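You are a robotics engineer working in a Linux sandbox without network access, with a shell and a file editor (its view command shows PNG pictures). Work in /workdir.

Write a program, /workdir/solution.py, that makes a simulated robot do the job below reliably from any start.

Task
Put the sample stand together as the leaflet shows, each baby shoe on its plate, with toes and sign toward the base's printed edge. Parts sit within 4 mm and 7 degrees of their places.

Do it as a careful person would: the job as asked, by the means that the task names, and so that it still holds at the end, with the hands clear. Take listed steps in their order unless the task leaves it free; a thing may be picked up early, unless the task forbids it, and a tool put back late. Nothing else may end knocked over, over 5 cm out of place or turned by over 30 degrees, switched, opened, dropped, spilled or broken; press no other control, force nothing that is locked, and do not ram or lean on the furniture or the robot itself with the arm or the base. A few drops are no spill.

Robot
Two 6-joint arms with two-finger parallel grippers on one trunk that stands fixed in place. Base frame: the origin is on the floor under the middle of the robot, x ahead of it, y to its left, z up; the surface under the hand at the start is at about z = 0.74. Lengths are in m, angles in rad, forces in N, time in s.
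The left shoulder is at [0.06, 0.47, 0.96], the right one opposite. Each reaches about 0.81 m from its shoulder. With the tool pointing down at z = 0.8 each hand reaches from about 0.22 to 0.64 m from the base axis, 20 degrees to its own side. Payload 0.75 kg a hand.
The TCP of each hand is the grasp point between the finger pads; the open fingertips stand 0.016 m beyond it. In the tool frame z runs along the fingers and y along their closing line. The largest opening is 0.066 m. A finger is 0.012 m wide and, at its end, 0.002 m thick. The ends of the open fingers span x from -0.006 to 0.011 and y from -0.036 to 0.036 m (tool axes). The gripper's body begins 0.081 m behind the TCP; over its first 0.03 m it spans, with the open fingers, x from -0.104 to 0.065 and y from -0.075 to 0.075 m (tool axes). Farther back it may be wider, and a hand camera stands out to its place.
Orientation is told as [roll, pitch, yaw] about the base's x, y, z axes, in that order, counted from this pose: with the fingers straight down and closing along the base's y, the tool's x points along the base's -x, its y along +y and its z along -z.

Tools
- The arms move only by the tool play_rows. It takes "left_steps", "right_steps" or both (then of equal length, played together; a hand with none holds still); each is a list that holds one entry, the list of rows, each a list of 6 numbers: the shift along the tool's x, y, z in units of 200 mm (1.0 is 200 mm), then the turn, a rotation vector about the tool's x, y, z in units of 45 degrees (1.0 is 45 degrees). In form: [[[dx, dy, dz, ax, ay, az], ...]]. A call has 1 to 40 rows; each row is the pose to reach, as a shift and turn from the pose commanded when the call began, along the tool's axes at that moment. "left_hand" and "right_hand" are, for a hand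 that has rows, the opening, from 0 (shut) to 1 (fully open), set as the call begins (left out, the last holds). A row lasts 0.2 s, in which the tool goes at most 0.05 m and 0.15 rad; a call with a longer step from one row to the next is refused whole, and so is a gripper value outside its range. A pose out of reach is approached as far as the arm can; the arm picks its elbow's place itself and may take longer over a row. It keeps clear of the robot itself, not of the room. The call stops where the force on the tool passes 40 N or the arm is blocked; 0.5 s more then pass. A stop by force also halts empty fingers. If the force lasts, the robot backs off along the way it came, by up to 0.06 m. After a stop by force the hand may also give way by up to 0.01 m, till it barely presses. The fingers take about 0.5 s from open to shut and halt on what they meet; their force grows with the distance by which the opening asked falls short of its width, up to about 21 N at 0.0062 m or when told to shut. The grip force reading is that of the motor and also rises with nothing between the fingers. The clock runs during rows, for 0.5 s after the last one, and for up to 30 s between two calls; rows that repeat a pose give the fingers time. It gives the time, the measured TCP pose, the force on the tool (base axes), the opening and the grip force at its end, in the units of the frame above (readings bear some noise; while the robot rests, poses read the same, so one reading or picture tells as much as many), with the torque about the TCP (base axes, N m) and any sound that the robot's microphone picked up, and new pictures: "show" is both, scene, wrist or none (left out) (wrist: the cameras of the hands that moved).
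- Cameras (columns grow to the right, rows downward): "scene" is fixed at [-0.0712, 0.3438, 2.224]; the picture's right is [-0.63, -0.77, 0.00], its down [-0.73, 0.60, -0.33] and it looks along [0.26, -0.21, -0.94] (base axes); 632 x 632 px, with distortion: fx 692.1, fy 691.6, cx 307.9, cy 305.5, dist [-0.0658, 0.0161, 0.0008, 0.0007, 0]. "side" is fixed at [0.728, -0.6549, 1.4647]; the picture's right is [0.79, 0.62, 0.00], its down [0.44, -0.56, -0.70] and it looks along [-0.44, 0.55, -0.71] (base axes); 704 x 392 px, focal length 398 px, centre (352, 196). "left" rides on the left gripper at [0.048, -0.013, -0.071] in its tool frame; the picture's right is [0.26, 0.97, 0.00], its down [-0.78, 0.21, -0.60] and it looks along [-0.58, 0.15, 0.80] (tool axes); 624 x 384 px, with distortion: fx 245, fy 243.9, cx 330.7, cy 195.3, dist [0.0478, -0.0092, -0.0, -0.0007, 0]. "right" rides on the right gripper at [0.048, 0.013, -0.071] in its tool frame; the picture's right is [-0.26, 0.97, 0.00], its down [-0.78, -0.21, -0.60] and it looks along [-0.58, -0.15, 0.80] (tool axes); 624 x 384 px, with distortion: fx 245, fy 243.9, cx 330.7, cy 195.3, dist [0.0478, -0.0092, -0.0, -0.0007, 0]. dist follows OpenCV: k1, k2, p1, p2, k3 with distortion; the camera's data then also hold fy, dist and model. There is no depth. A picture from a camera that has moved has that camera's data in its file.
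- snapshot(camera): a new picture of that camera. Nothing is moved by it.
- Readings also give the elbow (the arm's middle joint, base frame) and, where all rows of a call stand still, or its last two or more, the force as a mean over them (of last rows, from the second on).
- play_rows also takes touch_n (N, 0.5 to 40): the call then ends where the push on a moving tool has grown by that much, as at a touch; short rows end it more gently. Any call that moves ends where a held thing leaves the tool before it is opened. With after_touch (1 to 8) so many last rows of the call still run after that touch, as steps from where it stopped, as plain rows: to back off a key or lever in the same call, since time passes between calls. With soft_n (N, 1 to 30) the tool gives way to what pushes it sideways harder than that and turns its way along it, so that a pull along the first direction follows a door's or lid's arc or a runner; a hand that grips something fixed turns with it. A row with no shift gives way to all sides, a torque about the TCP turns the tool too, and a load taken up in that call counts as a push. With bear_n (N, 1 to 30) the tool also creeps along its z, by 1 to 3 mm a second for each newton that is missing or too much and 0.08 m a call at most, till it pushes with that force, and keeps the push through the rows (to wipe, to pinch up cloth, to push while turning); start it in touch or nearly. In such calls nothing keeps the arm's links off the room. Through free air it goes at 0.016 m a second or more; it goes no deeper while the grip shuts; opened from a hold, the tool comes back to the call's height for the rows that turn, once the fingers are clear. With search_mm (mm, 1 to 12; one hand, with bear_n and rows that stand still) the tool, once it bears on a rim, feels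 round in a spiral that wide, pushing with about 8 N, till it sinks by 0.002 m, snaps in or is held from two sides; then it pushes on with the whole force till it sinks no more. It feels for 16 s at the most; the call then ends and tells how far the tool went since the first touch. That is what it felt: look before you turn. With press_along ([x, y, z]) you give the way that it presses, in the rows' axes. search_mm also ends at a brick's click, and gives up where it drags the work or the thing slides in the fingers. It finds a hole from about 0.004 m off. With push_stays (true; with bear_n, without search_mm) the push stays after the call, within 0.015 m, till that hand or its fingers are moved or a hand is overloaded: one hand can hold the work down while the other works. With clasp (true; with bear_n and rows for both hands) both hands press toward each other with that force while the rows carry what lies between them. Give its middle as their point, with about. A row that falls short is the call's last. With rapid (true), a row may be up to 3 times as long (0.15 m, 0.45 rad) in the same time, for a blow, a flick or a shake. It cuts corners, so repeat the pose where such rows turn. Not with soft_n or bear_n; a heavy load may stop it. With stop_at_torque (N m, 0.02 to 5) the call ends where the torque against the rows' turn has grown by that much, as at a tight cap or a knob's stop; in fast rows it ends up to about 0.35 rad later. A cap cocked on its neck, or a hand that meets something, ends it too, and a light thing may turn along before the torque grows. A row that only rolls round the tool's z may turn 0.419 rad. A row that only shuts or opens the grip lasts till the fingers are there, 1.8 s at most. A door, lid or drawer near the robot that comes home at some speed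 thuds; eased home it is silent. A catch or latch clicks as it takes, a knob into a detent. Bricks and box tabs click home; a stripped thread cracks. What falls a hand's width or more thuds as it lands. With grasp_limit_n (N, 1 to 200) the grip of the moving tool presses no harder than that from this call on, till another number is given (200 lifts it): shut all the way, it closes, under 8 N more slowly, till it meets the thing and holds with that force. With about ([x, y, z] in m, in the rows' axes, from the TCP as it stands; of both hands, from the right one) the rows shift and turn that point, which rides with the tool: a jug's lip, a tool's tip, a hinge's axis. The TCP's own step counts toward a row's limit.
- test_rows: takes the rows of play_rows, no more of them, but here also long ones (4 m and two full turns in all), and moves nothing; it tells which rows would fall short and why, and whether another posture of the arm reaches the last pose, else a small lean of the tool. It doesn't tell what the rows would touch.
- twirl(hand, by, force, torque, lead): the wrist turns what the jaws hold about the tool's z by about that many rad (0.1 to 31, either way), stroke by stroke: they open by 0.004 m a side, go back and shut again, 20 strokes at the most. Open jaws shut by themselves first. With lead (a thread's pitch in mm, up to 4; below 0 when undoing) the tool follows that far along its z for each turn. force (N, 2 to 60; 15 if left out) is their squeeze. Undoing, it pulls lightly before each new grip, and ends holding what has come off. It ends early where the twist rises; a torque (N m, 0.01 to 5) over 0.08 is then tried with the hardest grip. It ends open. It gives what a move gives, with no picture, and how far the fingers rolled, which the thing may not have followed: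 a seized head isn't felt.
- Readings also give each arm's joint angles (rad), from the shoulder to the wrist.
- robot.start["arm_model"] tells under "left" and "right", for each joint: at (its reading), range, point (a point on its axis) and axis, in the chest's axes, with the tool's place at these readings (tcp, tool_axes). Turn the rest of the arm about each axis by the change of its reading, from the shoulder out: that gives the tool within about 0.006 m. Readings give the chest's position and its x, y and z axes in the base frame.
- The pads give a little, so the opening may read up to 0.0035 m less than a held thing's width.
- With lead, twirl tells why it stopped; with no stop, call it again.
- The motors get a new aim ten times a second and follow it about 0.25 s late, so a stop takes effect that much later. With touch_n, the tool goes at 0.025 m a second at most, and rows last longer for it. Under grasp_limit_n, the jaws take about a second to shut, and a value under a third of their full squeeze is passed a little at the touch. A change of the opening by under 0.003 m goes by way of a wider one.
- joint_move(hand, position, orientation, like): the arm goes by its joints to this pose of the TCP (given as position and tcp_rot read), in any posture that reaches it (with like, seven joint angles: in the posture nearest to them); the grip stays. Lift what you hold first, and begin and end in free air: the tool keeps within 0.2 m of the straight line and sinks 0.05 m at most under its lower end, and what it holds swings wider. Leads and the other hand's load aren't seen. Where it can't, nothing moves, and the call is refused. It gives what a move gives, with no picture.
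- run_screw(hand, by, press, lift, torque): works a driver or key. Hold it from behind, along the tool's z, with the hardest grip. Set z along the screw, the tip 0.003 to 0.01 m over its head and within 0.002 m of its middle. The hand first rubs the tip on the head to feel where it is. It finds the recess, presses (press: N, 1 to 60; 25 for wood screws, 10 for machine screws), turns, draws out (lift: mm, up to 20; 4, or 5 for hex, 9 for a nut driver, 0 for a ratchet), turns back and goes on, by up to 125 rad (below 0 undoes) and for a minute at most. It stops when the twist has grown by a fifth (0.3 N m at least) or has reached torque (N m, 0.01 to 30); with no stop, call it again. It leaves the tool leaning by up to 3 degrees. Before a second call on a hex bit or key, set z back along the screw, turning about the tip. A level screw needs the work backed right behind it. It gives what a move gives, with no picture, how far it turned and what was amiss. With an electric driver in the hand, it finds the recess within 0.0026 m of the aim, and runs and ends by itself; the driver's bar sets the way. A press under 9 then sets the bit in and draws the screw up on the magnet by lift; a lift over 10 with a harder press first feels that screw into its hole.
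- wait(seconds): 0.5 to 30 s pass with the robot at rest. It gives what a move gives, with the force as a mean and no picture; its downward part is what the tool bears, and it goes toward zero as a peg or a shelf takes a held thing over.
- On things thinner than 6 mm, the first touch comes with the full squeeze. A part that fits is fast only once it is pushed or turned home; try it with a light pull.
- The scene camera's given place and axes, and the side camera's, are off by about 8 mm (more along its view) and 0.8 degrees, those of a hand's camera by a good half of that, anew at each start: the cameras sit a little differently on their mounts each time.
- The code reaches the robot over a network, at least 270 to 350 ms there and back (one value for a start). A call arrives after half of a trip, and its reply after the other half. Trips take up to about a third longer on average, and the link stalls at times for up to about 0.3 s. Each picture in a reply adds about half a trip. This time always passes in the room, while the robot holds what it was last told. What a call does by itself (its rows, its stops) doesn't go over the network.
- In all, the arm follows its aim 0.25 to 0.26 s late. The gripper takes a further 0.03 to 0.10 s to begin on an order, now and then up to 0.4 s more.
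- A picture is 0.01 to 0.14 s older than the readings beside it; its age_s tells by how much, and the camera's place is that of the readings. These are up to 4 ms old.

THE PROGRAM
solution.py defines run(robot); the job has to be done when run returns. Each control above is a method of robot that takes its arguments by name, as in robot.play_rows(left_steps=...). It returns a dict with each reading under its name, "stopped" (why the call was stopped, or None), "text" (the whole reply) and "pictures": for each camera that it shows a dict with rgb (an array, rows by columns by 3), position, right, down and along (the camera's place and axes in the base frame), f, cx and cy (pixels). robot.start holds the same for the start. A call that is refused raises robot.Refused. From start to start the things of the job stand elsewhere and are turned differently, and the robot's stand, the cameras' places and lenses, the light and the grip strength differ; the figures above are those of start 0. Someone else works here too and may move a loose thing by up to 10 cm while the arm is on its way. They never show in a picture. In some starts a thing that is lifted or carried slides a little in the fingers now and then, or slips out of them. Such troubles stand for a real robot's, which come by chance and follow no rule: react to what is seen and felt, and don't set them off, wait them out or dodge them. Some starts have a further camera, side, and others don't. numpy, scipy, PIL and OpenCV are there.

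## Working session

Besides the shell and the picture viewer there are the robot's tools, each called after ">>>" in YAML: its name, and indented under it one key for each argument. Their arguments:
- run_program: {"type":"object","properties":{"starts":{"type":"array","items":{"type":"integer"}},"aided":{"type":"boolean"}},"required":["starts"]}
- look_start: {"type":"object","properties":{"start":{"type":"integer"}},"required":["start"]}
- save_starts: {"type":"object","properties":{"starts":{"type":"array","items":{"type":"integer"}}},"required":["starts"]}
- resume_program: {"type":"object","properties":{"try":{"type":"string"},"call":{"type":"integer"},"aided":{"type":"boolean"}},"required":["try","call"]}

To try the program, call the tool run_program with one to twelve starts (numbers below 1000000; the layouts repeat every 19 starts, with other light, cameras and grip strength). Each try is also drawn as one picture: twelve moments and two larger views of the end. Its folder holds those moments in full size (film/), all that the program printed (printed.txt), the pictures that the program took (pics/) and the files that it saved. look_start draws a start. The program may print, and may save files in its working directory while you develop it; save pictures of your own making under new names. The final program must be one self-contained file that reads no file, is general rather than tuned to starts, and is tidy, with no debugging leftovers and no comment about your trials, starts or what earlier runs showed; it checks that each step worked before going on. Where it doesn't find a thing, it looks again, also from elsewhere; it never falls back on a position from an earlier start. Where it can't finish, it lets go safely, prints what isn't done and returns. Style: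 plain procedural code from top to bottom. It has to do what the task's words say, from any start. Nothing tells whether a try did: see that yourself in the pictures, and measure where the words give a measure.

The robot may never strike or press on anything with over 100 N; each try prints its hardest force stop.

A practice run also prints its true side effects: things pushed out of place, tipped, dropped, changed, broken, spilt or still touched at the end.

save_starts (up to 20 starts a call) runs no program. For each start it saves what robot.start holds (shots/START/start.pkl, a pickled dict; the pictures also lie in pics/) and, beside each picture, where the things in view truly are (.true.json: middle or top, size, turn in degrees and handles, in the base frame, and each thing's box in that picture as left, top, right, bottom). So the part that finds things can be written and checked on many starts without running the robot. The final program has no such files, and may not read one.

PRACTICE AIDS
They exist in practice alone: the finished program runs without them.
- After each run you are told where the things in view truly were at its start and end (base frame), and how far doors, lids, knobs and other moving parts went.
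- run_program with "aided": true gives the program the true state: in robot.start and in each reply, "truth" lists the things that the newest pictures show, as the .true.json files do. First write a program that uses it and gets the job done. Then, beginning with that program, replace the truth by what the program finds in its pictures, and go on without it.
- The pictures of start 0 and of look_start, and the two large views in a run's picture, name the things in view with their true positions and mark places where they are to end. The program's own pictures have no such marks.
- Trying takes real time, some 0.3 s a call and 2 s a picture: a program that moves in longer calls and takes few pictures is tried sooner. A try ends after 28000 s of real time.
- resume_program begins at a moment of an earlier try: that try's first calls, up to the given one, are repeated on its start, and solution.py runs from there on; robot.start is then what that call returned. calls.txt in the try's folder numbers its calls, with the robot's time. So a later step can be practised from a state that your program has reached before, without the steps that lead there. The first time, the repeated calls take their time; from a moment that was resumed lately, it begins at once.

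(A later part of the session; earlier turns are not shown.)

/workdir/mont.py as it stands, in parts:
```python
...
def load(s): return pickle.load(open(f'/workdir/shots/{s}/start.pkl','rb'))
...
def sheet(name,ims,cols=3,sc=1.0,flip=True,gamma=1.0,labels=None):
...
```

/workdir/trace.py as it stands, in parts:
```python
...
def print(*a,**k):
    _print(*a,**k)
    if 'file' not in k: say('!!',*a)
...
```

```bash
cd /workdir; cat src/e_find.py; cat mont.py
```

```text
# ---------------------------------------------------------------- finding things

TABLE_AREA = np.array([(0.19, -0.62), (0.93, 1.0)])
UPRIGHT = np.eye(4)


def rests_of(kind):
    """How a thing may lie once it has fallen: on the table or on the base."""
    if "post" in kind:
        lying = [shift(y=SHAPES[kind].high[2] / 2) @ turn(X, np.pi / 2)]
    elif "shoe" in kind:
        lying = [turn(Y, side * angle) @ shift(z=-0.03) for side in (-1, 1) for angle in (1.7, 2.4)]
    else:
        lying = {"plate": [turn(X, 0.045) @ turn(Y, np.pi)], "sign": [turn(X, -np.pi / 2) @ shift(z=-0.035)]}.get(kind, [])
    lying = [shift(z=-apply(rest, SHAPES[kind].corners)[:, 2].min()) @ rest for rest in lying]
    return [UPRIGHT] + lying + [shift(z=BASE_TOP) @ rest for rest in [UPRIGHT] + lying[:2] if lying]


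def add_thing(name, kind):
    thing = WORLD.things[name] = add_node(name, None, np.eye(4), spread(1e-3, 1e-3))
    thing.kind, thing.shape, thing.known, thing.placed, thing.seen = kind, SHAPES[kind], False, False, None
    thing.troubles = thing.puts = thing.misses = thing.shunned = 0
    return thing


def middle(thing):
    return apply(where(thing), (thing.shape.low + thing.shape.high)[None] / 2)[0]


def known_depths(view, eye, colour):
    """For each pixel, how far one sees past the known things; nowhere past those of this colour."""
    rays = view.camera.rays @ eye[:3, :3].T
    depth = np.full(len(rays), 9.0)
    for thing in WORLD.things.values():
        if thing.known and thing.kind != "leaflet":
            carried = view.camera.parent and rides_on(thing, view.camera.parent)
            frame = inverse(eye @ relative(thing, view.camera) if carried else where(thing))
            bounds = np.array([(thing.shape.low, thing.shape.high)])
            start, ways = apply(frame, eye[None, :3, 3])[0], rays @ frame[:3, :3].T
            near = np.flatnonzero(enter_boxes(bounds, start, ways, 0.003) < 9)
            enter = enter_boxes(thing.shape.boxes, start, ways[near], 0.003)
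            depth[near] = np.minimum(depth[near], np.where((enter < 9) & (thing.shape.colour == colour), 0, enter))
    return cv2.resize(depth.reshape(view.camera.grid).astype(np.float32), None, fx=COARSE, fy=COARSE)


def colour_evidence(views, colour):
    return [(view, view_pose(view), likeness(smooth(view) ** (1 / GAMMA), view.camera, colour).astype(np.float32),
             known_depths(view, view_pose(view), colour)) for view in views]


def colour_layer(evidence, points):
    """How far the views agree that these points have the colour."""
    total, weight = 0.003, 0.01
    for view, eye, like, depth in evidence:
        seen = apply(inverse(eye), points)
        pixels, distance = project(view.camera, seen), np.linalg.norm(seen, axis=-1)
        clear = (seen[..., 2] > 0.03) & (pixels > 1).all(-1) & (pixels < view.camera.size - 2).all(-1)
        clear &= (sample(view.hidden, pixels) < 0.1) & (sample(depth, pixels) > distance - 0.006)
        share = clear * np.minimum(1, (0.3 / distance) ** 2)
        total, weight = total + share * sample(like, pixels), weight + share
    return (total / weight).astype(np.float32)


def likely_places(shape, rest, evidence, area, count):
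    """Poses at which a shape, resting like this on the table, best fills a patch of its colour."""
    corners = apply(rest, shape.corners)
    radius, foot, top = np.hypot(*corners[:, :2].T).max(), max(corners[:, 2].min(), 0), corners[:, 2].max()
    cell = 0.008 if radius > 0.15 else 0.004
    xs, ys = [np.arange(low - radius - 0.02, high + radius + 0.02, cell) for low, high in area.T]
    half = int(radius / cell) + 5
    heights = list(foot + (top - foot) * np.array([0.1, 0.37, 0.63, 0.9] if top - foot > 0.04 else [0.7]))
    heights += [top + 0.015] * int(top - foot > 0.04)
    layers = [colour_layer(evidence, np.stack(np.meshgrid(xs, ys, [TABLE + z]), -1)[:, :, 0]) for z in heights]
    patch = np.stack(np.meshgrid(*[np.arange(-half, half + 1) * cell] * 2, [0.0]), -1)[:, :, 0]
    cuts = []
    for z in heights:
        local = apply(inverse(rest), patch + Z * min(z, top - 0.003))
        inside = np.min([(local @ p[:, :3].T + p[:, 3]).max(-1) for p in shape.planes], 0) < cell / 2
        cuts.append(inside.astype(np.float32))
    yaws, scores = np.arange(0, 360, 10 if radius > 0.03 else 30), []
    for yaw in yaws:
        spin, score = cv2.getRotationMatrix2D((half, half), -float(yaw), 1), 0
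        for z, layer, cut in zip(heights, layers, cuts):
            inside = cv2.warpAffine(cut, spin, cut.shape)
            ring = cv2.dilate(inside, np.ones((9, 9))) - cv2.dilate(inside, np.ones((3, 3)))
            kernel = -inside / (inside.sum() + 1e-6) / 2 if z > top else inside / (inside.sum() + 1e-6) - ring / (ring.sum() + 1e-6)
            score = score + cv2.filter2D(layer, -1, kernel)
        scores.append(score / min(len(heights), 4))
    scores = np.array(scores)
    scores[:, (ys < area[0, 1]) | (ys > area[1, 1])] = scores[:, :, (xs < area[0, 0]) | (xs > area[1, 0])] = 0
    places, gap = [], int(np.clip(radius * 0.4, 0.02, 0.06) / cell)
    for _ in range(count):
        k, row, column = np.unravel_index(scores.argmax(), scores.shape)
        if scores[k, row, column] < 0.12:
            break
        places.append((scores[k, row, column], shift(xs[column], ys[row], TABLE) @ turn(Z, np.radians(yaws[k])), rest))
        scores[:, max(row - gap, 0):row + gap + 1, max(column - gap, 0):column + gap + 1] = 0
    return places


def remember():
    return WORLD.cov.copy(), [(n, n.parent, (n.error if n.side else n.local).copy(), n.side and n.q) for n in WORLD.nodes]


def recall(memory):
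    WORLD.cov = memory[0].copy()
    for node, parent, value, q in memory[1]:
        node.parent = parent
        if node.side:
            node.error, node.q = value.copy(), q
        else:
            node.local = value.copy()


def track_in(views, thing):
    """Measure a thing in earlier views. Gives how well it fits them, from 0 to 1."""
    now = {arm.side: arm.q for arm in WORLD.arms.values()}
    fitted, size = 0.0, 4.0
    for view in views:
        if view.camera.parent:
            set_joints(view.camera.parent, view.q)
        seen = track(view, thing)
        if seen is not None:
            share = min(thing.fit.size, 40)
            fitted, size = fitted + share * thing.fit.support * (1 if seen else 0.5), size + share
    for side, q in now.items():
        set_joints(WORLD.arms[side], q)
    return fitted / size


def best_views(views, shape, place, count):
    """The views that show most of a shape at this place."""
    worth = []
    for view in views:
        points = apply(inverse(view_pose(view)) @ place, shape.edges[::7, :3])
        clear = in_frame(view.camera, points) & (sample(view.hidden, project(view.camera, points)[None])[0] < 0.1)
        worth.append(clear.mean() ** 2 / np.linalg.norm(points.mean(0)))
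    return [views[k] for k in np.argsort(worth)[::-1][:count] if worth[k] > 0.15]


def face_sign(sign, views):
    """Turn the sign round if its purple face shows on the side taken for its back."""
    grid, front = np.array([(x, 0, z) for x in np.linspace(-0.065, 0.065, 9) for z in np.linspace(0.02, 0.064, 5)]), 0
    for view in views:
        placed = inverse(view_pose(view)) @ where(sign)
        pixels = project(view.camera, apply(placed, grid))[None]
        clear = in_frame(view.camera, apply(placed, grid)) & (sample(view.hidden, pixels)[0] < 0.1)
        like = likeness(sample(view.rgb, pixels)[0].astype(np.float32), view.camera, "sign")
        eye = inverse(placed)[:3, 3] - grid.mean(0)
        front -= (like - 0.3) @ clear * eye[1] / np.linalg.norm(eye) ** 3
    if front < 0:
        change = np.eye(len(WORLD.cov))
        change[sign.at, sign.at] = adjoint(turn(Z, np.pi))
        sign.local, WORLD.cov = sign.local @ turn(Z, np.pi), change @ WORLD.cov @ change.T


def locate(thing, views, area=TABLE_AREA, rests=(UPRIGHT,)):
    """Search views for a thing and take in the best place that holds up. False if none does."""
    was_known, thing.known = thing.known, False
    evidence = colour_evidence(views, thing.shape.colour)
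    places = [p for rest in rests for p in likely_places(thing.shape, rest, evidence, area, 3)]
    places = sorted(places, key=lambda p: -p[0])[:2 + len(rests)]
    before, best = remember(), (NEEDED_SUPPORT[thing.shape.colour] + 0.08, None)
    for score, spot, rest in places:
        chosen, upright = best_views(views, thing.shape, spot @ rest, 3), rest[2, 2] > 0.99
        spins = (0, 180)
        if upright and "post" in thing.kind:
            spins = range(0, 180 if thing.kind == "sign post" else 90, 30)
        for spin in np.radians(spins):
            relocate(thing, None, spot @ turn(Z, spin) @ rest, spread(0, 0))
            lean, height = (0.002, 0.004 if thing.kind in (*POST_LENGTH, "sign") else 0.0003) if upright else (0.12, 0.005)
            swing, slide = 0.15 if "post" in thing.kind else 0.08, 0.012 if thing.kind == "base" else 0.005
            loosen(thing, spread((lean, lean, swing), (slide, slide, height)), inverse(rest))
            support = track_in(chosen, thing) + 0.3 * (score - places[0][0])
            if support > best[0]:
                best = support, remember()
            recall(before)
    thing.support, thing.known = best[0], was_known or bool(best[1])
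    if best[1]:
        recall(best[1])
        thing.misses = 0
        if thing.kind == "sign":
            face_sign(thing, views)
    return bool(best[1])


def track_afresh(view, thing, guesses, sigmas, about=UPRIGHT):
    """Measure a thing that may have moved, from several guesses at its pose in its parent."""
    before, best = remember(), (0, None)
    for guess in guesses:
        thing.local = guess
        loosen(thing, sigmas, about)
        if track(view, thing) and thing.fit.support > best[0]:
            best = thing.fit.support, remember(), thing.fit
        recall(before)
    if best[1]:
        recall(best[1])
        thing.fit, thing.seen, thing.misses = best[2], True, 0
    return bool(best[1])


def locate_leaflet(leaflet, view):
    """Find the leaning sheet in the scene picture: it is the patch with dark print on white."""
    grey = view.rgb.astype(np.float32).mean(2)
    paper = cv2.morphologyEx(grey, cv2.MORPH_CLOSE, np.ones((7, 7)))
    ink = cv2.GaussianBlur((grey < 0.8 * paper).astype(np.float32), (0, 0), 4)
    clear = view.hidden < 0.1
    bright = np.clip(paper / np.percentile(paper[clear & (ink > 0.1)], 85) * 4 - 2.8, 0, 1)
    like = np.where(clear, cv2.GaussianBlur(bright * (0.35 + np.minimum(ink * 8, 0.65)), (0, 0), 1.5), 0.3).astype(np.float32)
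    grid = np.array([(x, y, 0) for x in np.linspace(-1.1, 1.1, 12) for y in np.linspace(-1.14, 1.14, 9)])
    inside = np.abs(grid).max(1) < 1
    points, weight = apply(SHEET, grid * (0.21, 0.1485, 0) + (0, 0.1485, 0)), np.where(inside, 1 / inside.sum(), -0.7 / (~inside).sum())
    centre, span = np.array([0.7, 0.2, -np.pi / 2]), np.array([0.3, 0.9, 0.8])
    for count in (30000, 4000, 2000, 2000):
        x, y, yaw = (centre + span * RANDOM.uniform(-1, 1, (count, 3))).T
        places = shift(x, y, TABLE) @ turn(Z, yaw)
        scores = sample(like, project(view.camera, apply(inverse(view.eye) @ places, points))) @ weight
        centre, span = np.array([x, y, yaw])[:, scores.argmax()], np.minimum(span / 2, (0.05, 0.05, 0.2))
    leaflet.support = scores.max()
    if scores.max() > 0.3:
        relocate(leaflet, None, places[scores.argmax()], spread((0.005, 0.002, 0.05), (0.02, 0.02, 0.001)))
        leaflet.known = True
        track(view, leaflet)
    return leaflet.known
import pickle, cv2, numpy as np, sys
def load(s): return pickle.load(open(f'/workdir/shots/{s}/start.pkl','rb'))
def save(n,im): cv2.imwrite('/workdir/v/'+n+'.png', np.ascontiguousarray(im[...,::-1]))
if __name__=='__main__':
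    d=load(0)
    for c,p in d['pictures'].items():
        save('s0_'+c, cv2.resize(p['rgb'],None,fx=2.5,fy=2.5,interpolation=cv2.INTER_CUBIC))
    for k in range(0,19,6):
        ims=[load(s)['pictures']['scene']['rgb'] for s in range(k,min(k+6,19))]
        while len(ims)<6: ims.append(ims[0]*0)
        save(f'sc{k}', np.vstack([np.hstack(ims[:3]),np.hstack(ims[3:])]))
def sheet(name,ims,cols=3,sc=1.0,flip=True,gamma=1.0,labels=None):
    o=[]
    for i,im in enumerate(ims):
        im=im[::-1,::-1] if flip else im
        im=cv2.resize(im,None,fx=sc,fy=sc,interpolation=cv2.INTER_CUBIC)
        if gamma!=1: im=(255*(im/255.)**gamma).astype(np.uint8)
        im=np.ascontiguousarray(im)
        cv2.putText(im,str(i if labels is None else labels[i]),(5,20),0,0.7,(255,0,0),2)
        o.append(im)
    H=max(i.shape[0] for i in o); W=max(i.shape[1] for i in o)
    o=[np.pad(i,((0,H-i.shape[0]),(0,W-i.shape[1]),(0,0))) for i in o]
    while len(o)%cols: o.append(o[0]*0)
    save(name,np.vstack([np.hstack(o[k:k+cols]) for k in range(0,len(o),cols)]))
```

```bash
cd /workdir; cat > ov.py <<'E'
import sys,cv2,numpy as np,glob
from mont import sheet
run=glob.glob(f'/workdir/runs/{sys.argv[1]}*')[0]; ns=sys.argv[2:]
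ims=[cv2.imread(f'{run}/o{int(n):03d}.jpg')[...,::-1] for n in ns]
sheet('a',ims,cols=2 if len(ns)>1 else 1,sc=0.66 if len(ns)>1 else 1,flip=False,labels=ns)
E
python3 ov.py 017 288 290 295 296 298 308
```

```text
(no output)
```

View /workdir/v/a.png

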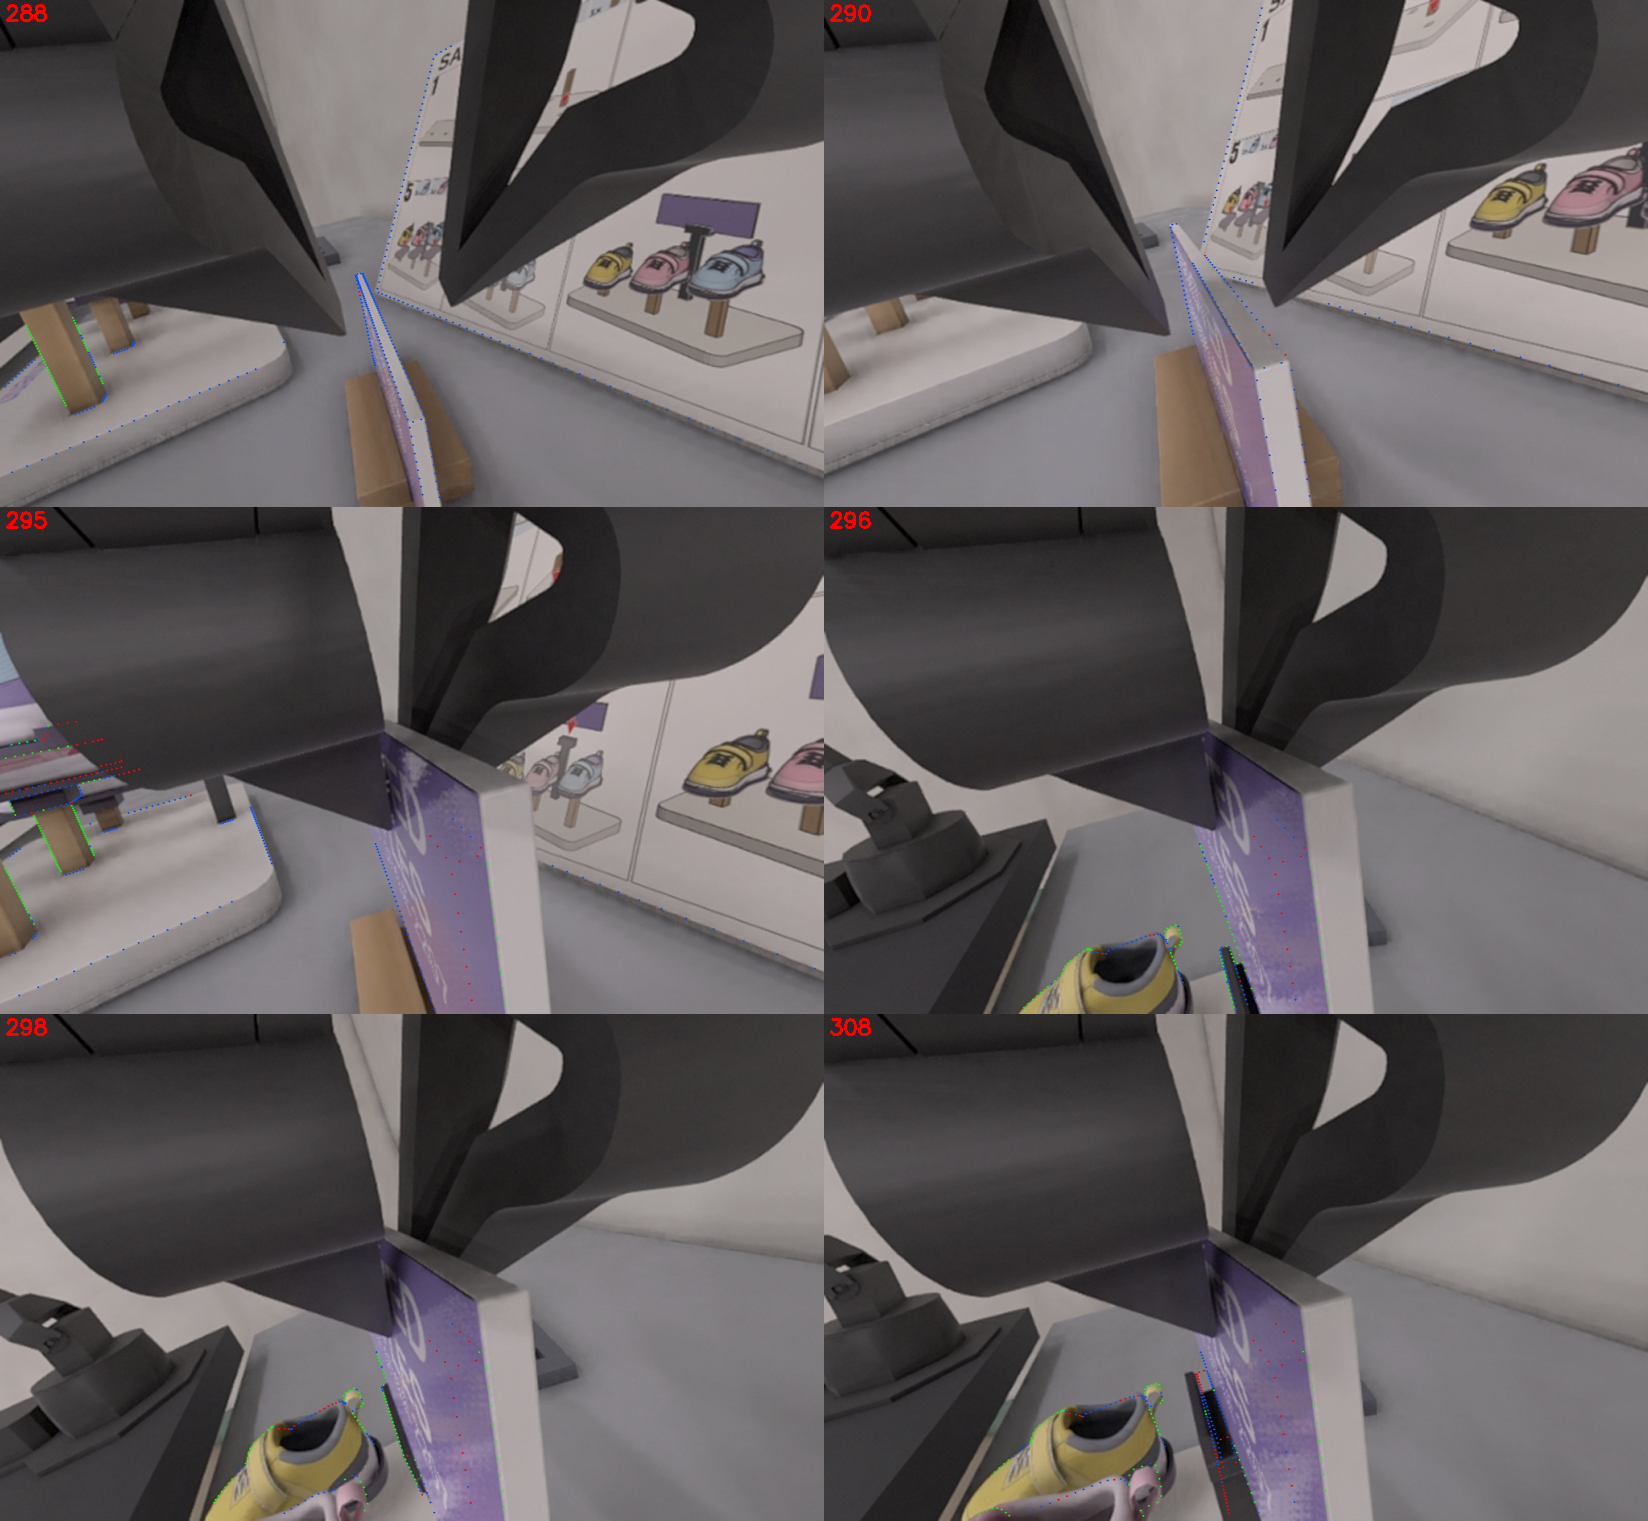

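```bash
cd /workdir; cat > fin.py <<'E'
import pickle,sys,glob,numpy as np
np.set_printoptions(precision=1,suppress=True,linewidth=170)
run=glob.glob(f'/workdir/runs/{sys.argv[1]}*')[0]
start,log=pickle.load(open(run+'/log.pkl','rb'))
H={'short post':(-100,-25),'medium post':(0,-25),'long post':(100,-25),'sign post':(0,82)}
T={}
for k in map(int,sys.argv[2:]):
    T={}
    for n,a,r in log[max(0,k-3):k]:
        if r.get('truth'):
            names={t['name'] for t in r['truth']}
            T={q:v for q,v in T.items() if v['name'] not in names}
            for i,t in enumerate(r['truth']):
                if 'size' in t: T[t['name'],i]=t
    B=[t for n,a,r in log[:k] for t in r.get('truth',[]) if t['name']=='stand base'][-1]
    y=np.radians(B['yaw']); R=np.array([[np.cos(y),np.sin(y),0],[-np.sin(y),np.cos(y),0],[0,0,1]])
    print('call',k,B['centre'],B['yaw'])
    for t in T.values():
        p=R@(np.array(t['centre'])-B['centre'])*1e3+(0,0,12)
        if np.abs(p[:2]).max()<160: print('  ',t['name'],p,'yaw',round((t['yaw']-B['yaw']+180)%360-180,1),'tilt',t.get('tilt'),t['size'])
E
python3 fin.py 017 210 230 251 286 298; python3 - <<'E'
import pickle
s,l=pickle.load(open('/workdir/runs/017_start16/log.pkl','rb'))
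print(l[285][2]['truth'][:3])
E
```

```text
call 210 [0.328, 0.088, 0.752] -93.0
   stand base [ 0.  0. 12.] yaw 0.0 tilt 0 [0.3, 0.21, 0.024]
   short post [-99.9 -24.3  33. ] yaw 90.0 tilt 0 [0.016, 0.016, 0.055]
   shoe plate [  0.3 -24.   89. ] yaw -180.0 tilt 0 [0.062, 0.14, 0.025]
   medium post [  0.3 -25.   48. ] yaw 90.0 tilt 0 [0.016, 0.016, 0.085]
   shoe plate [-100.9  -24.3   59. ] yaw -180.0 tilt 0 [0.062, 0.14, 0.025]
   long post [ 99.4 -24.8  63. ] yaw -90.0 tilt 0 [0.016, 0.016, 0.115]
   shoe plate [ 99.4 -24.8 119. ] yaw -180.0 tilt 0 [0.062, 0.14, 0.025]
   sign post [ 0.7 82.1 97. ] yaw -180.0 tilt 0 [0.04, 0.016, 0.182]
call 230 [0.328, 0.088, 0.752] -93.0
   stand base [ 0.  0. 12.] yaw 0.0 tilt 0 [0.3, 0.21, 0.024]
   short post [-99.9 -24.3  33. ] yaw 90.0 tilt 0 [0.016, 0.016, 0.055]
   shoe plate [  0.3 -24.   89. ] yaw -180.0 tilt 0 [0.062, 0.14, 0.025]
   medium post [  0.3 -25.   48. ] yaw 90.0 tilt 0 [0.016, 0.016, 0.085]
   shoe plate [-100.9  -24.3   59. ] yaw -180.0 tilt 0 [0.062, 0.14, 0.025]
   long post [ 99.4 -24.8  63. ] yaw -90.0 tilt 0 [0.016, 0.016, 0.115]
   shoe plate [ 99.4 -24.8 119. ] yaw -180.0 tilt 0 [0.062, 0.14, 0.025]
   light blue baby shoe [100.3 -21.8 159. ] yaw -180.0 tilt 0 [0.058, 0.145, 0.067]
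   sign post [ 0.7 82.1 97. ] yaw -180.0 tilt 0 [0.04, 0.016, 0.182]
call 251 [0.328, 0.088, 0.752] -93.0
   stand base [ 0.  0. 12.] yaw 0.0 tilt 0 [0.3, 0.21, 0.024]
   short post [-99.9 -24.3  33. ] yaw 90.0 tilt 0 [0.016, 0.016, 0.055]
   shoe plate [ -0.7 -24.1  89. ] yaw -179.0 tilt 0 [0.062, 0.14, 0.025]
   medium post [ -0.7 -25.1  48. ] yaw 90.0 tilt 0 [0.016, 0.016, 0.085]
   shoe plate [-100.9  -24.3   59. ] yaw -180.0 tilt 0 [0.062, 0.14, 0.025]
   pink baby shoe [ -0.8 -22.1 129. ] yaw -180.0 tilt 0 [0.058, 0.145, 0.067]
   long post [ 99.4 -24.8  63. ] yaw -90.0 tilt 0 [0.016, 0.016, 0.115]
   shoe plate [ 99.4 -24.8 119. ] yaw -180.0 tilt 0 [0.062, 0.14, 0.025]
   light blue baby shoe [100.3 -21.8 159. ] yaw -180.0 tilt 0 [0.058, 0.145, 0.067]
   sign post [ 0.7 82.1 97. ] yaw -180.0 tilt 0 [0.04, 0.016, 0.182]
call 286 [0.328, 0.088, 0.752] -93.0
   stand base [ 0.  0. 12.] yaw 0.0 tilt 0 [0.3, 0.21, 0.024]
   short post [-99.9 -24.3  33. ] yaw 90.0 tilt 0 [0.016, 0.016, 0.055]
   shoe plate [ -0.7 -24.1  89. ] yaw -179.0 tilt 0 [0.062, 0.14, 0.025]
   yellow baby shoe [-100.   -22.3   99. ] yaw -179.0 tilt 0 [0.058, 0.145, 0.067]
   medium post [ -0.7 -25.1  48. ] yaw 90.0 tilt 0 [0.016, 0.016, 0.085]
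   shoe plate [-99.9 -24.3  59. ] yaw -180.0 tilt 0 [0.062, 0.14, 0.025]
   pink baby shoe [ -0.8 -22.1 129. ] yaw -180.0 tilt 0 [0.058, 0.145, 0.067]
   long post [ 99.4 -24.8  63. ] yaw -90.0 tilt 0 [0.016, 0.016, 0.115]
   shoe plate [ 99.4 -24.8 119. ] yaw -180.0 tilt 0 [0.062, 0.14, 0.025]
   light blue baby shoe [100.3 -21.8 159. ] yaw -180.0 tilt 0 [0.058, 0.145, 0.067]
   sign post [ 0.7 82.1 97. ] yaw -180.0 tilt 0 [0.04, 0.016, 0.182]
call 298 [0.328, 0.088, 0.752] -93.0
   stand base [ 0.  0. 12.] yaw 0.0 tilt 0 [0.3, 0.21, 0.024]
   short post [-99.9 -24.3  33. ] yaw 90.0 tilt 0 [0.016, 0.016, 0.055]
   shoe plate [ -0.7 -24.1  89. ] yaw -179.0 tilt 0 [0.062, 0.14, 0.025]
   yellow baby shoe [-100.   -22.3   99. ] yaw -179.0 tilt 0 [0.058, 0.145, 0.067]
   medium post [ -0.7 -25.1  48. ] yaw 90.0 tilt 0 [0.016, 0.016, 0.085]
   shoe plate [-99.9 -24.3  59. ] yaw -180.0 tilt 0 [0.062, 0.14, 0.025]
   pink baby shoe [ -0.8 -22.1 129. ] yaw -180.0 tilt 0 [0.058, 0.145, 0.067]
   long post [ 99.4 -24.8  63. ] yaw -90.0 tilt 0 [0.016, 0.016, 0.115]
   shoe plate [ 99.4 -24.8 119. ] yaw -180.0 tilt 0 [0.062, 0.14, 0.025]
   light blue baby shoe [100.3 -21.8 159. ] yaw -180.0 tilt 0 [0.058, 0.145, 0.067]
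   sign post [ 0.7 82.1 97. ] yaw -180.0 tilt 0 [0.04, 0.016, 0.182]
   purple sign [ 13.4  87.8 232. ] yaw 1.0 tilt 12 [0.15, 0.005, 0.07]
[{'name': 'stand base', 'centre': [0.328, 0.088, 0.752], 'size': [0.3, 0.21, 0.024], 'yaw': -93.0, 'tilt': 0, 'foot_top_z': [0.74, 0.764]}, {'name': 'short post', 'centre': [0.309, 0.189, 0.773], 'size': [0.016, 0.016, 0.055], 'yaw': -3.0, 'tilt': 0, 'foot_top_z': [0.746, 0.801]}, {'name': 'shoe plate', 'centre': [0.304, 0.09, 0.829], 'size': [0.062, 0.14, 0.025], 'yaw': 88.0, 'tilt': 0, 'foot_top_z': [0.817, 0.842]}]
```

```bash
cd /workdir; ls start0 start0/pics shots/16 shots/16/pics; python3 - <<'E'
import json
d=json.load(open('/workdir/shots/16/pics/000_scene.true.json'))
print(type(d), (d.keys() if isinstance(d,dict) else len(d)))
for t in (d if isinstance(d,list) else d.get('things',[])): print(t)
E
```

```text
shots/16:
pics
start.pkl

shots/16/pics:
000_left.json
000_left.png
000_left.true.json
000_right.json
000_right.png
000_right.true.json
000_scene.json
000_scene.png
000_scene.true.json
000_side.json
000_side.png
000_side.true.json

start0:
pics

start0/pics:
000_left.json
000_left.png
000_right.json
000_right.png
000_scene.json
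000_scene.png
000_side.json
000_side.png
<class 'dict'> dict_keys(['time_s', 'things'])
{'name': 'stand base', 'centre': [0.328, 0.088, 0.752], 'size': [0.3, 0.21, 0.024], 'yaw': -93.0, 'tilt': 0, 'foot_top_z': [0.74, 0.764], 'box': [291, 292, 367, 397]}
{'name': 'short post', 'centre': [0.458, 0.526, 0.767], 'size': [0.016, 0.016, 0.055], 'yaw': -167.0, 'tilt': 0, 'foot_top_z': [0.74, 0.795], 'box': [288, 504, 296, 517]}
{'name': 'shoe plate', 'centre': [0.372, 0.546, 0.752], 'size': [0.062, 0.14, 0.025], 'yaw': -170.0, 'tilt': 0, 'foot_top_z': [0.74, 0.765], 'box': [310, 488, 338, 543]}
{'name': 'yellow baby shoe', 'centre': [0.299, -0.23, 0.773], 'size': [0.058, 0.145, 0.067], 'yaw': -100.0, 'tilt': 0, 'foot_top_z': [0.74, 0.807], 'box': [305, 228, 355, 250]}
{'name': 'medium post', 'centre': [0.564, 0.252, 0.787], 'size': [0.016, 0.016, 0.085], 'yaw': -103.0, 'tilt': 0, 'foot_top_z': [0.745, 0.83], 'box': [240, 404, 252, 412]}
{'name': 'shoe plate', 'centre': [0.351, 0.406, 0.752], 'size': [0.062, 0.14, 0.025], 'yaw': -97.0, 'tilt': 0, 'foot_top_z': [0.74, 0.765], 'box': [303, 447, 354, 471]}
{'name': 'pink baby shoe', 'centre': [0.384, -0.362, 0.773], 'size': [0.058, 0.145, 0.067], 'yaw': -82.0, 'tilt': 0, 'foot_top_z': [0.74, 0.807], 'box': [276, 189, 322, 215]}
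{'name': 'long post', 'centre': [0.587, 0.35, 0.802], 'size': [0.016, 0.016, 0.115], 'yaw': -103.0, 'tilt': 0, 'foot_top_z': [0.745, 0.86], 'box': [231, 440, 245, 452]}
{'name': 'shoe plate', 'centre': [0.302, 0.306, 0.752], 'size': [0.062, 0.14, 0.025], 'yaw': -101.0, 'tilt': 0, 'foot_top_z': [0.74, 0.765], 'box': [318, 408, 369, 433]}
{'name': 'light blue baby shoe', 'centre': [0.3, -0.137, 0.773], 'size': [0.058, 0.145, 0.067], 'yaw': -88.0, 'tilt': 0, 'foot_top_z': [0.74, 0.807], 'box': [307, 257, 356, 280]}
{'name': 'sign post', 'centre': [0.443, 0.3, 0.831], 'size': [0.04, 0.016, 0.182], 'yaw': -167.0, 'tilt': 0, 'foot_top_z': [0.74, 0.922], 'box': [281, 418, 299, 433]}
{'name': 'purple sign', 'centre': [0.455, -0.166, 0.781], 'size': [0.15, 0.005, 0.07], 'yaw': -110.0, 'tilt': 0, 'foot_top_z': [0.746, 0.816], 'box': [269, 232, 288, 287]}
{'name': 'shoe strap', 'centre': [0.306, -0.232, 0.79], 'handles': [[0.299, -0.257, 0.775]], 'moves': 'turns', 'axis': [-0.99, 0.17, 0.0], 'pivot': [0.307, -0.207, 0.772], 'now': -0.0, 'shut_open': [0.0, 110.0], 'box': [324, 227, 331, 246]}
{'name': 'shoe strap', 'centre': [0.391, -0.361, 0.79], 'handles': [[0.392, -0.387, 0.775]], 'moves': 'turns', 'axis': [-0.99, -0.14, 0.0], 'pivot': [0.384, -0.337, 0.772], 'now': -0.0, 'shut_open': [0.0, 110.0], 'box': [292, 190, 301, 208]}
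{'name': 'shoe strap', 'centre': [0.308, -0.137, 0.79], 'handles': [[0.306, -0.163, 0.775]], 'moves': 'turns', 'axis': [-1.0, -0.04, 0.0], 'pivot': [0.304, -0.113, 0.772], 'now': -0.0, 'shut_open': [0.0, 110.0], 'box': [326, 257, 333, 276]}
{'name': 'sign block', 'centre': [0.455, -0.166, 0.749], 'size': [0.08, 0.05, 0.018], 'yaw': -110.0, 'tilt': 0, 'foot_top_z': [0.74, 0.758], 'box': [267, 248, 291, 278]}
```

View /workdir/runs/017_start16/film.png

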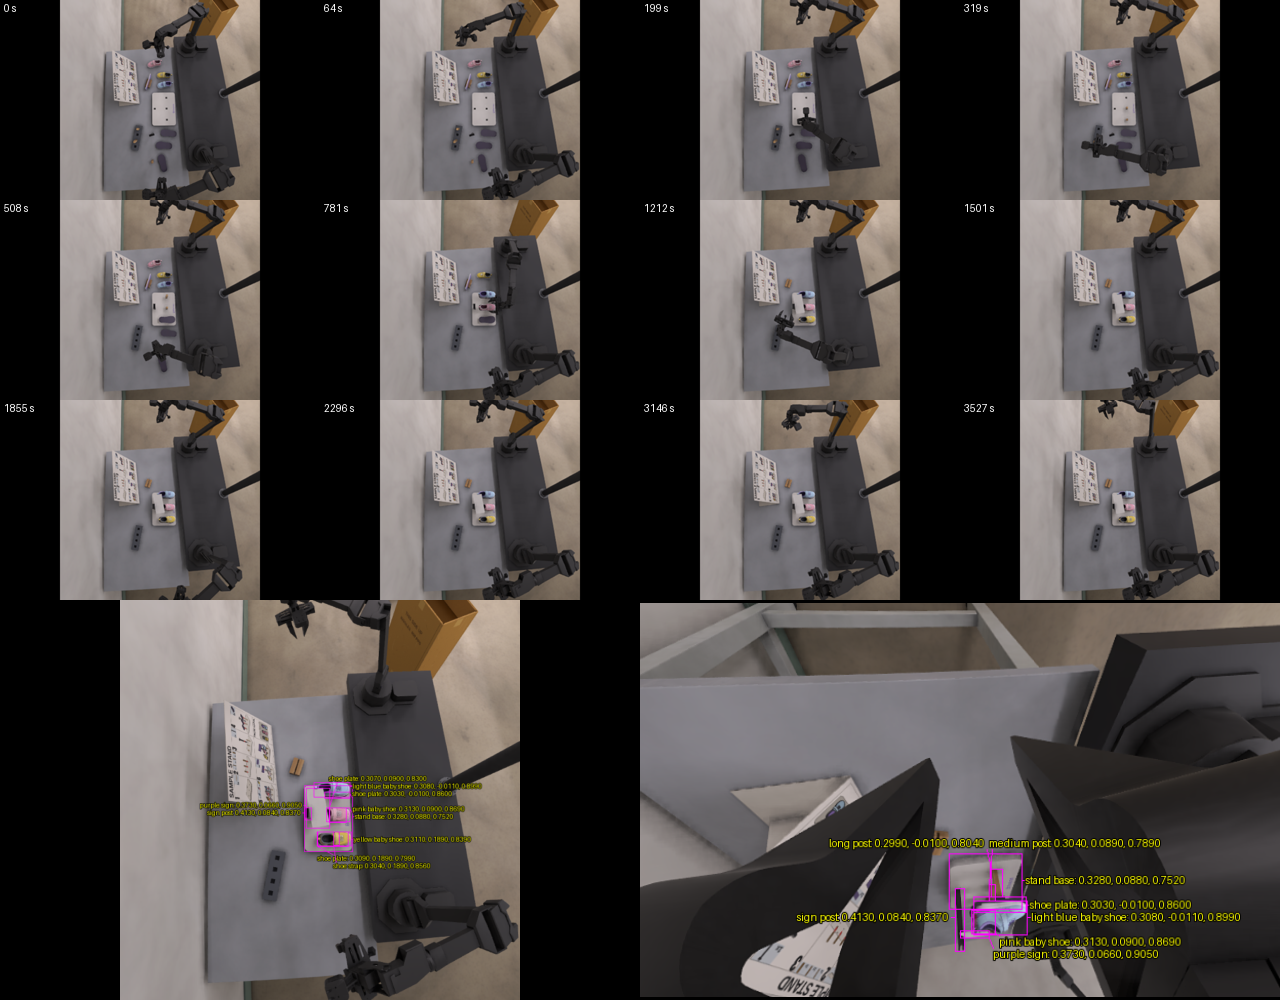

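```bash
cd /workdir; tail -1 runs/017_start16/trace.txt; for d in runs/01[0-7]*; do echo $d $(stat -c %y $d/calls.txt | cut -c12-19) $(wc -l < $d/calls.txt) $(tail -1 $d/trace.txt 2>/dev/null | cut -c1-50); done; sed -n '27p;134p;210p;286p;310p' runs/017_start16/calls.txt | cut -c1-150; ls -la --time-style=full-iso runs/017_start16/o0[23]*.jpg runs/017_start16/o310.jpg | cut -c30-; nproc; du -sh runs
```

```text
real 3920 cpu 369
runs/010_start16 00:00:00 52
runs/011_start16 00:00:00 159
runs/012_start9 00:00:00 56
runs/013_start16 00:00:00 12
runs/014_start16 00:00:00 23
runs/015_start16 00:00:00 30
runs/016_start16 00:00:00 21
runs/017_start16 00:00:00 701 real 3920 cpu 369
27 127.3 s snapshot
134 435.4 s play_rows
210 653.7 s play_rows
286 890.3 s play_rows
310 958.6 s play_rows
79 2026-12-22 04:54:33.297295165 +0000 runs/017_start16/o028.jpg
34 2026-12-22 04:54:36.153295037 +0000 runs/017_start16/o029.jpg
55 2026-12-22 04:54:38.921294912 +0000 runs/017_start16/o030.jpg
47 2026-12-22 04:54:54.738952506 +0000 runs/017_start16/o036.jpg
32 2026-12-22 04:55:10.633293488 +0000 runs/017_start16/o038.jpg
21 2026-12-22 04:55:13.865293343 +0000 runs/017_start16/o039.jpg
00 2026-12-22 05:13:56.573242923 +0000 runs/017_start16/o310.jpg
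2
1.2G	runs
```

```bash
cd /workdir; for d in runs/*; do f=$(find $d -type f -newermt 2020-01-01 -printf '%TT\n' | sort | sed -n '1p;$p' | cut -c1-8 | tr '\n' ' '); echo $d $f $(wc -l < $d/calls.txt); done; df -h /workdir | tail -1; free -g
```

```text
runs/002_start16
runs/003_start0 03:02:37 03:02:47 4
runs/004_start14 03:03:51 03:05:01 27
runs/005_start16 03:07:16 03:09:46 76
runs/005_start35 03:07:16 03:09:52 76
runs/005_start5 03:07:16 03:09:43 76
runs/006_start16 03:14:09 03:16:13 38
runs/006_start24 03:14:11 03:16:12 38
runs/006_start35 03:14:10 03:16:08 38
runs/006_start5 03:14:12 03:15:58 38
runs/007_start0 03:17:14 03:22:06 85
runs/007_start14 03:17:18 03:22:16 85
runs/007_start16 03:17:16 03:22:36 85
runs/007_start24 03:17:17 03:22:19 85
runs/008_start16 03:31:28 03:32:36 57
runs/009_start16 03:33:37 03:33:42 3
runs/010_start16 03:34:26 03:36:28 52
runs/011_start16 03:52:46 03:58:35 159
runs/012_start9 04:02:08 04:07:03 56
runs/013_start16 04:14:20 04:14:51 12
runs/014_start16 04:15:32 04:16:30 23
runs/015_start16 04:17:34 04:19:15 30
runs/016_start16 04:39:51 04:40:28 21
runs/017_start16 04:51:10 05:56:32 701
/dev/vda        252G  2.9G   79G   4% /
               total        used        free      shared  buff/cache   available
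Mem:               3           0           3           0           0           3
Swap:              0           0           0bash: runs/002_start16/calls.txt: No such file or directory
```

```bash
cd /workdir; ls runs/017_start16/pics | sed -n '1,8p;100,104p'; python3 - <<'E'
import pickle,numpy as np,cv2,glob
from mont import sheet
s,l=pickle.load(open('runs/017_start16/log.pkl','rb'))
ims=[];lab=[]
for k in (296,297,298,308):
    p=list(l[k-1][2]['pictures'].values())[0]['rgb'][::-1,::-1]
    ims.append(p[255:384,255:360]); lab.append(k)
sheet('a',ims,cols=4,sc=4,flip=False,gamma=0.6,labels=lab)
zs=set()
import json
for f in glob.glob('shots/*/pics/000_scene.true.json'):
    for t in json.load(open(f))['things']:
        if 'size' in t: zs.add((t['name'],t['foot_top_z'][0],t['tilt']))
print(sorted(zs))
E
```

```text
000_left.json
000_left.png
000_right.json
000_right.png
000_scene.json
000_scene.png
000_side.json
000_side.png
124_left.png
125_left.json
125_left.png
139_left.json
139_left.png
[('light blue baby shoe', 0.74, 0), ('long post', 0.745, 0), ('medium post', 0.745, 0), ('pink baby shoe', 0.74, 0), ('purple sign', 0.746, 0), ('shoe plate', 0.74, 0), ('short post', 0.74, 0), ('sign block', 0.74, 0), ('sign post', 0.74, 0), ('stand base', 0.74, 0), ('yellow baby shoe', 0.74, 0)]
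```

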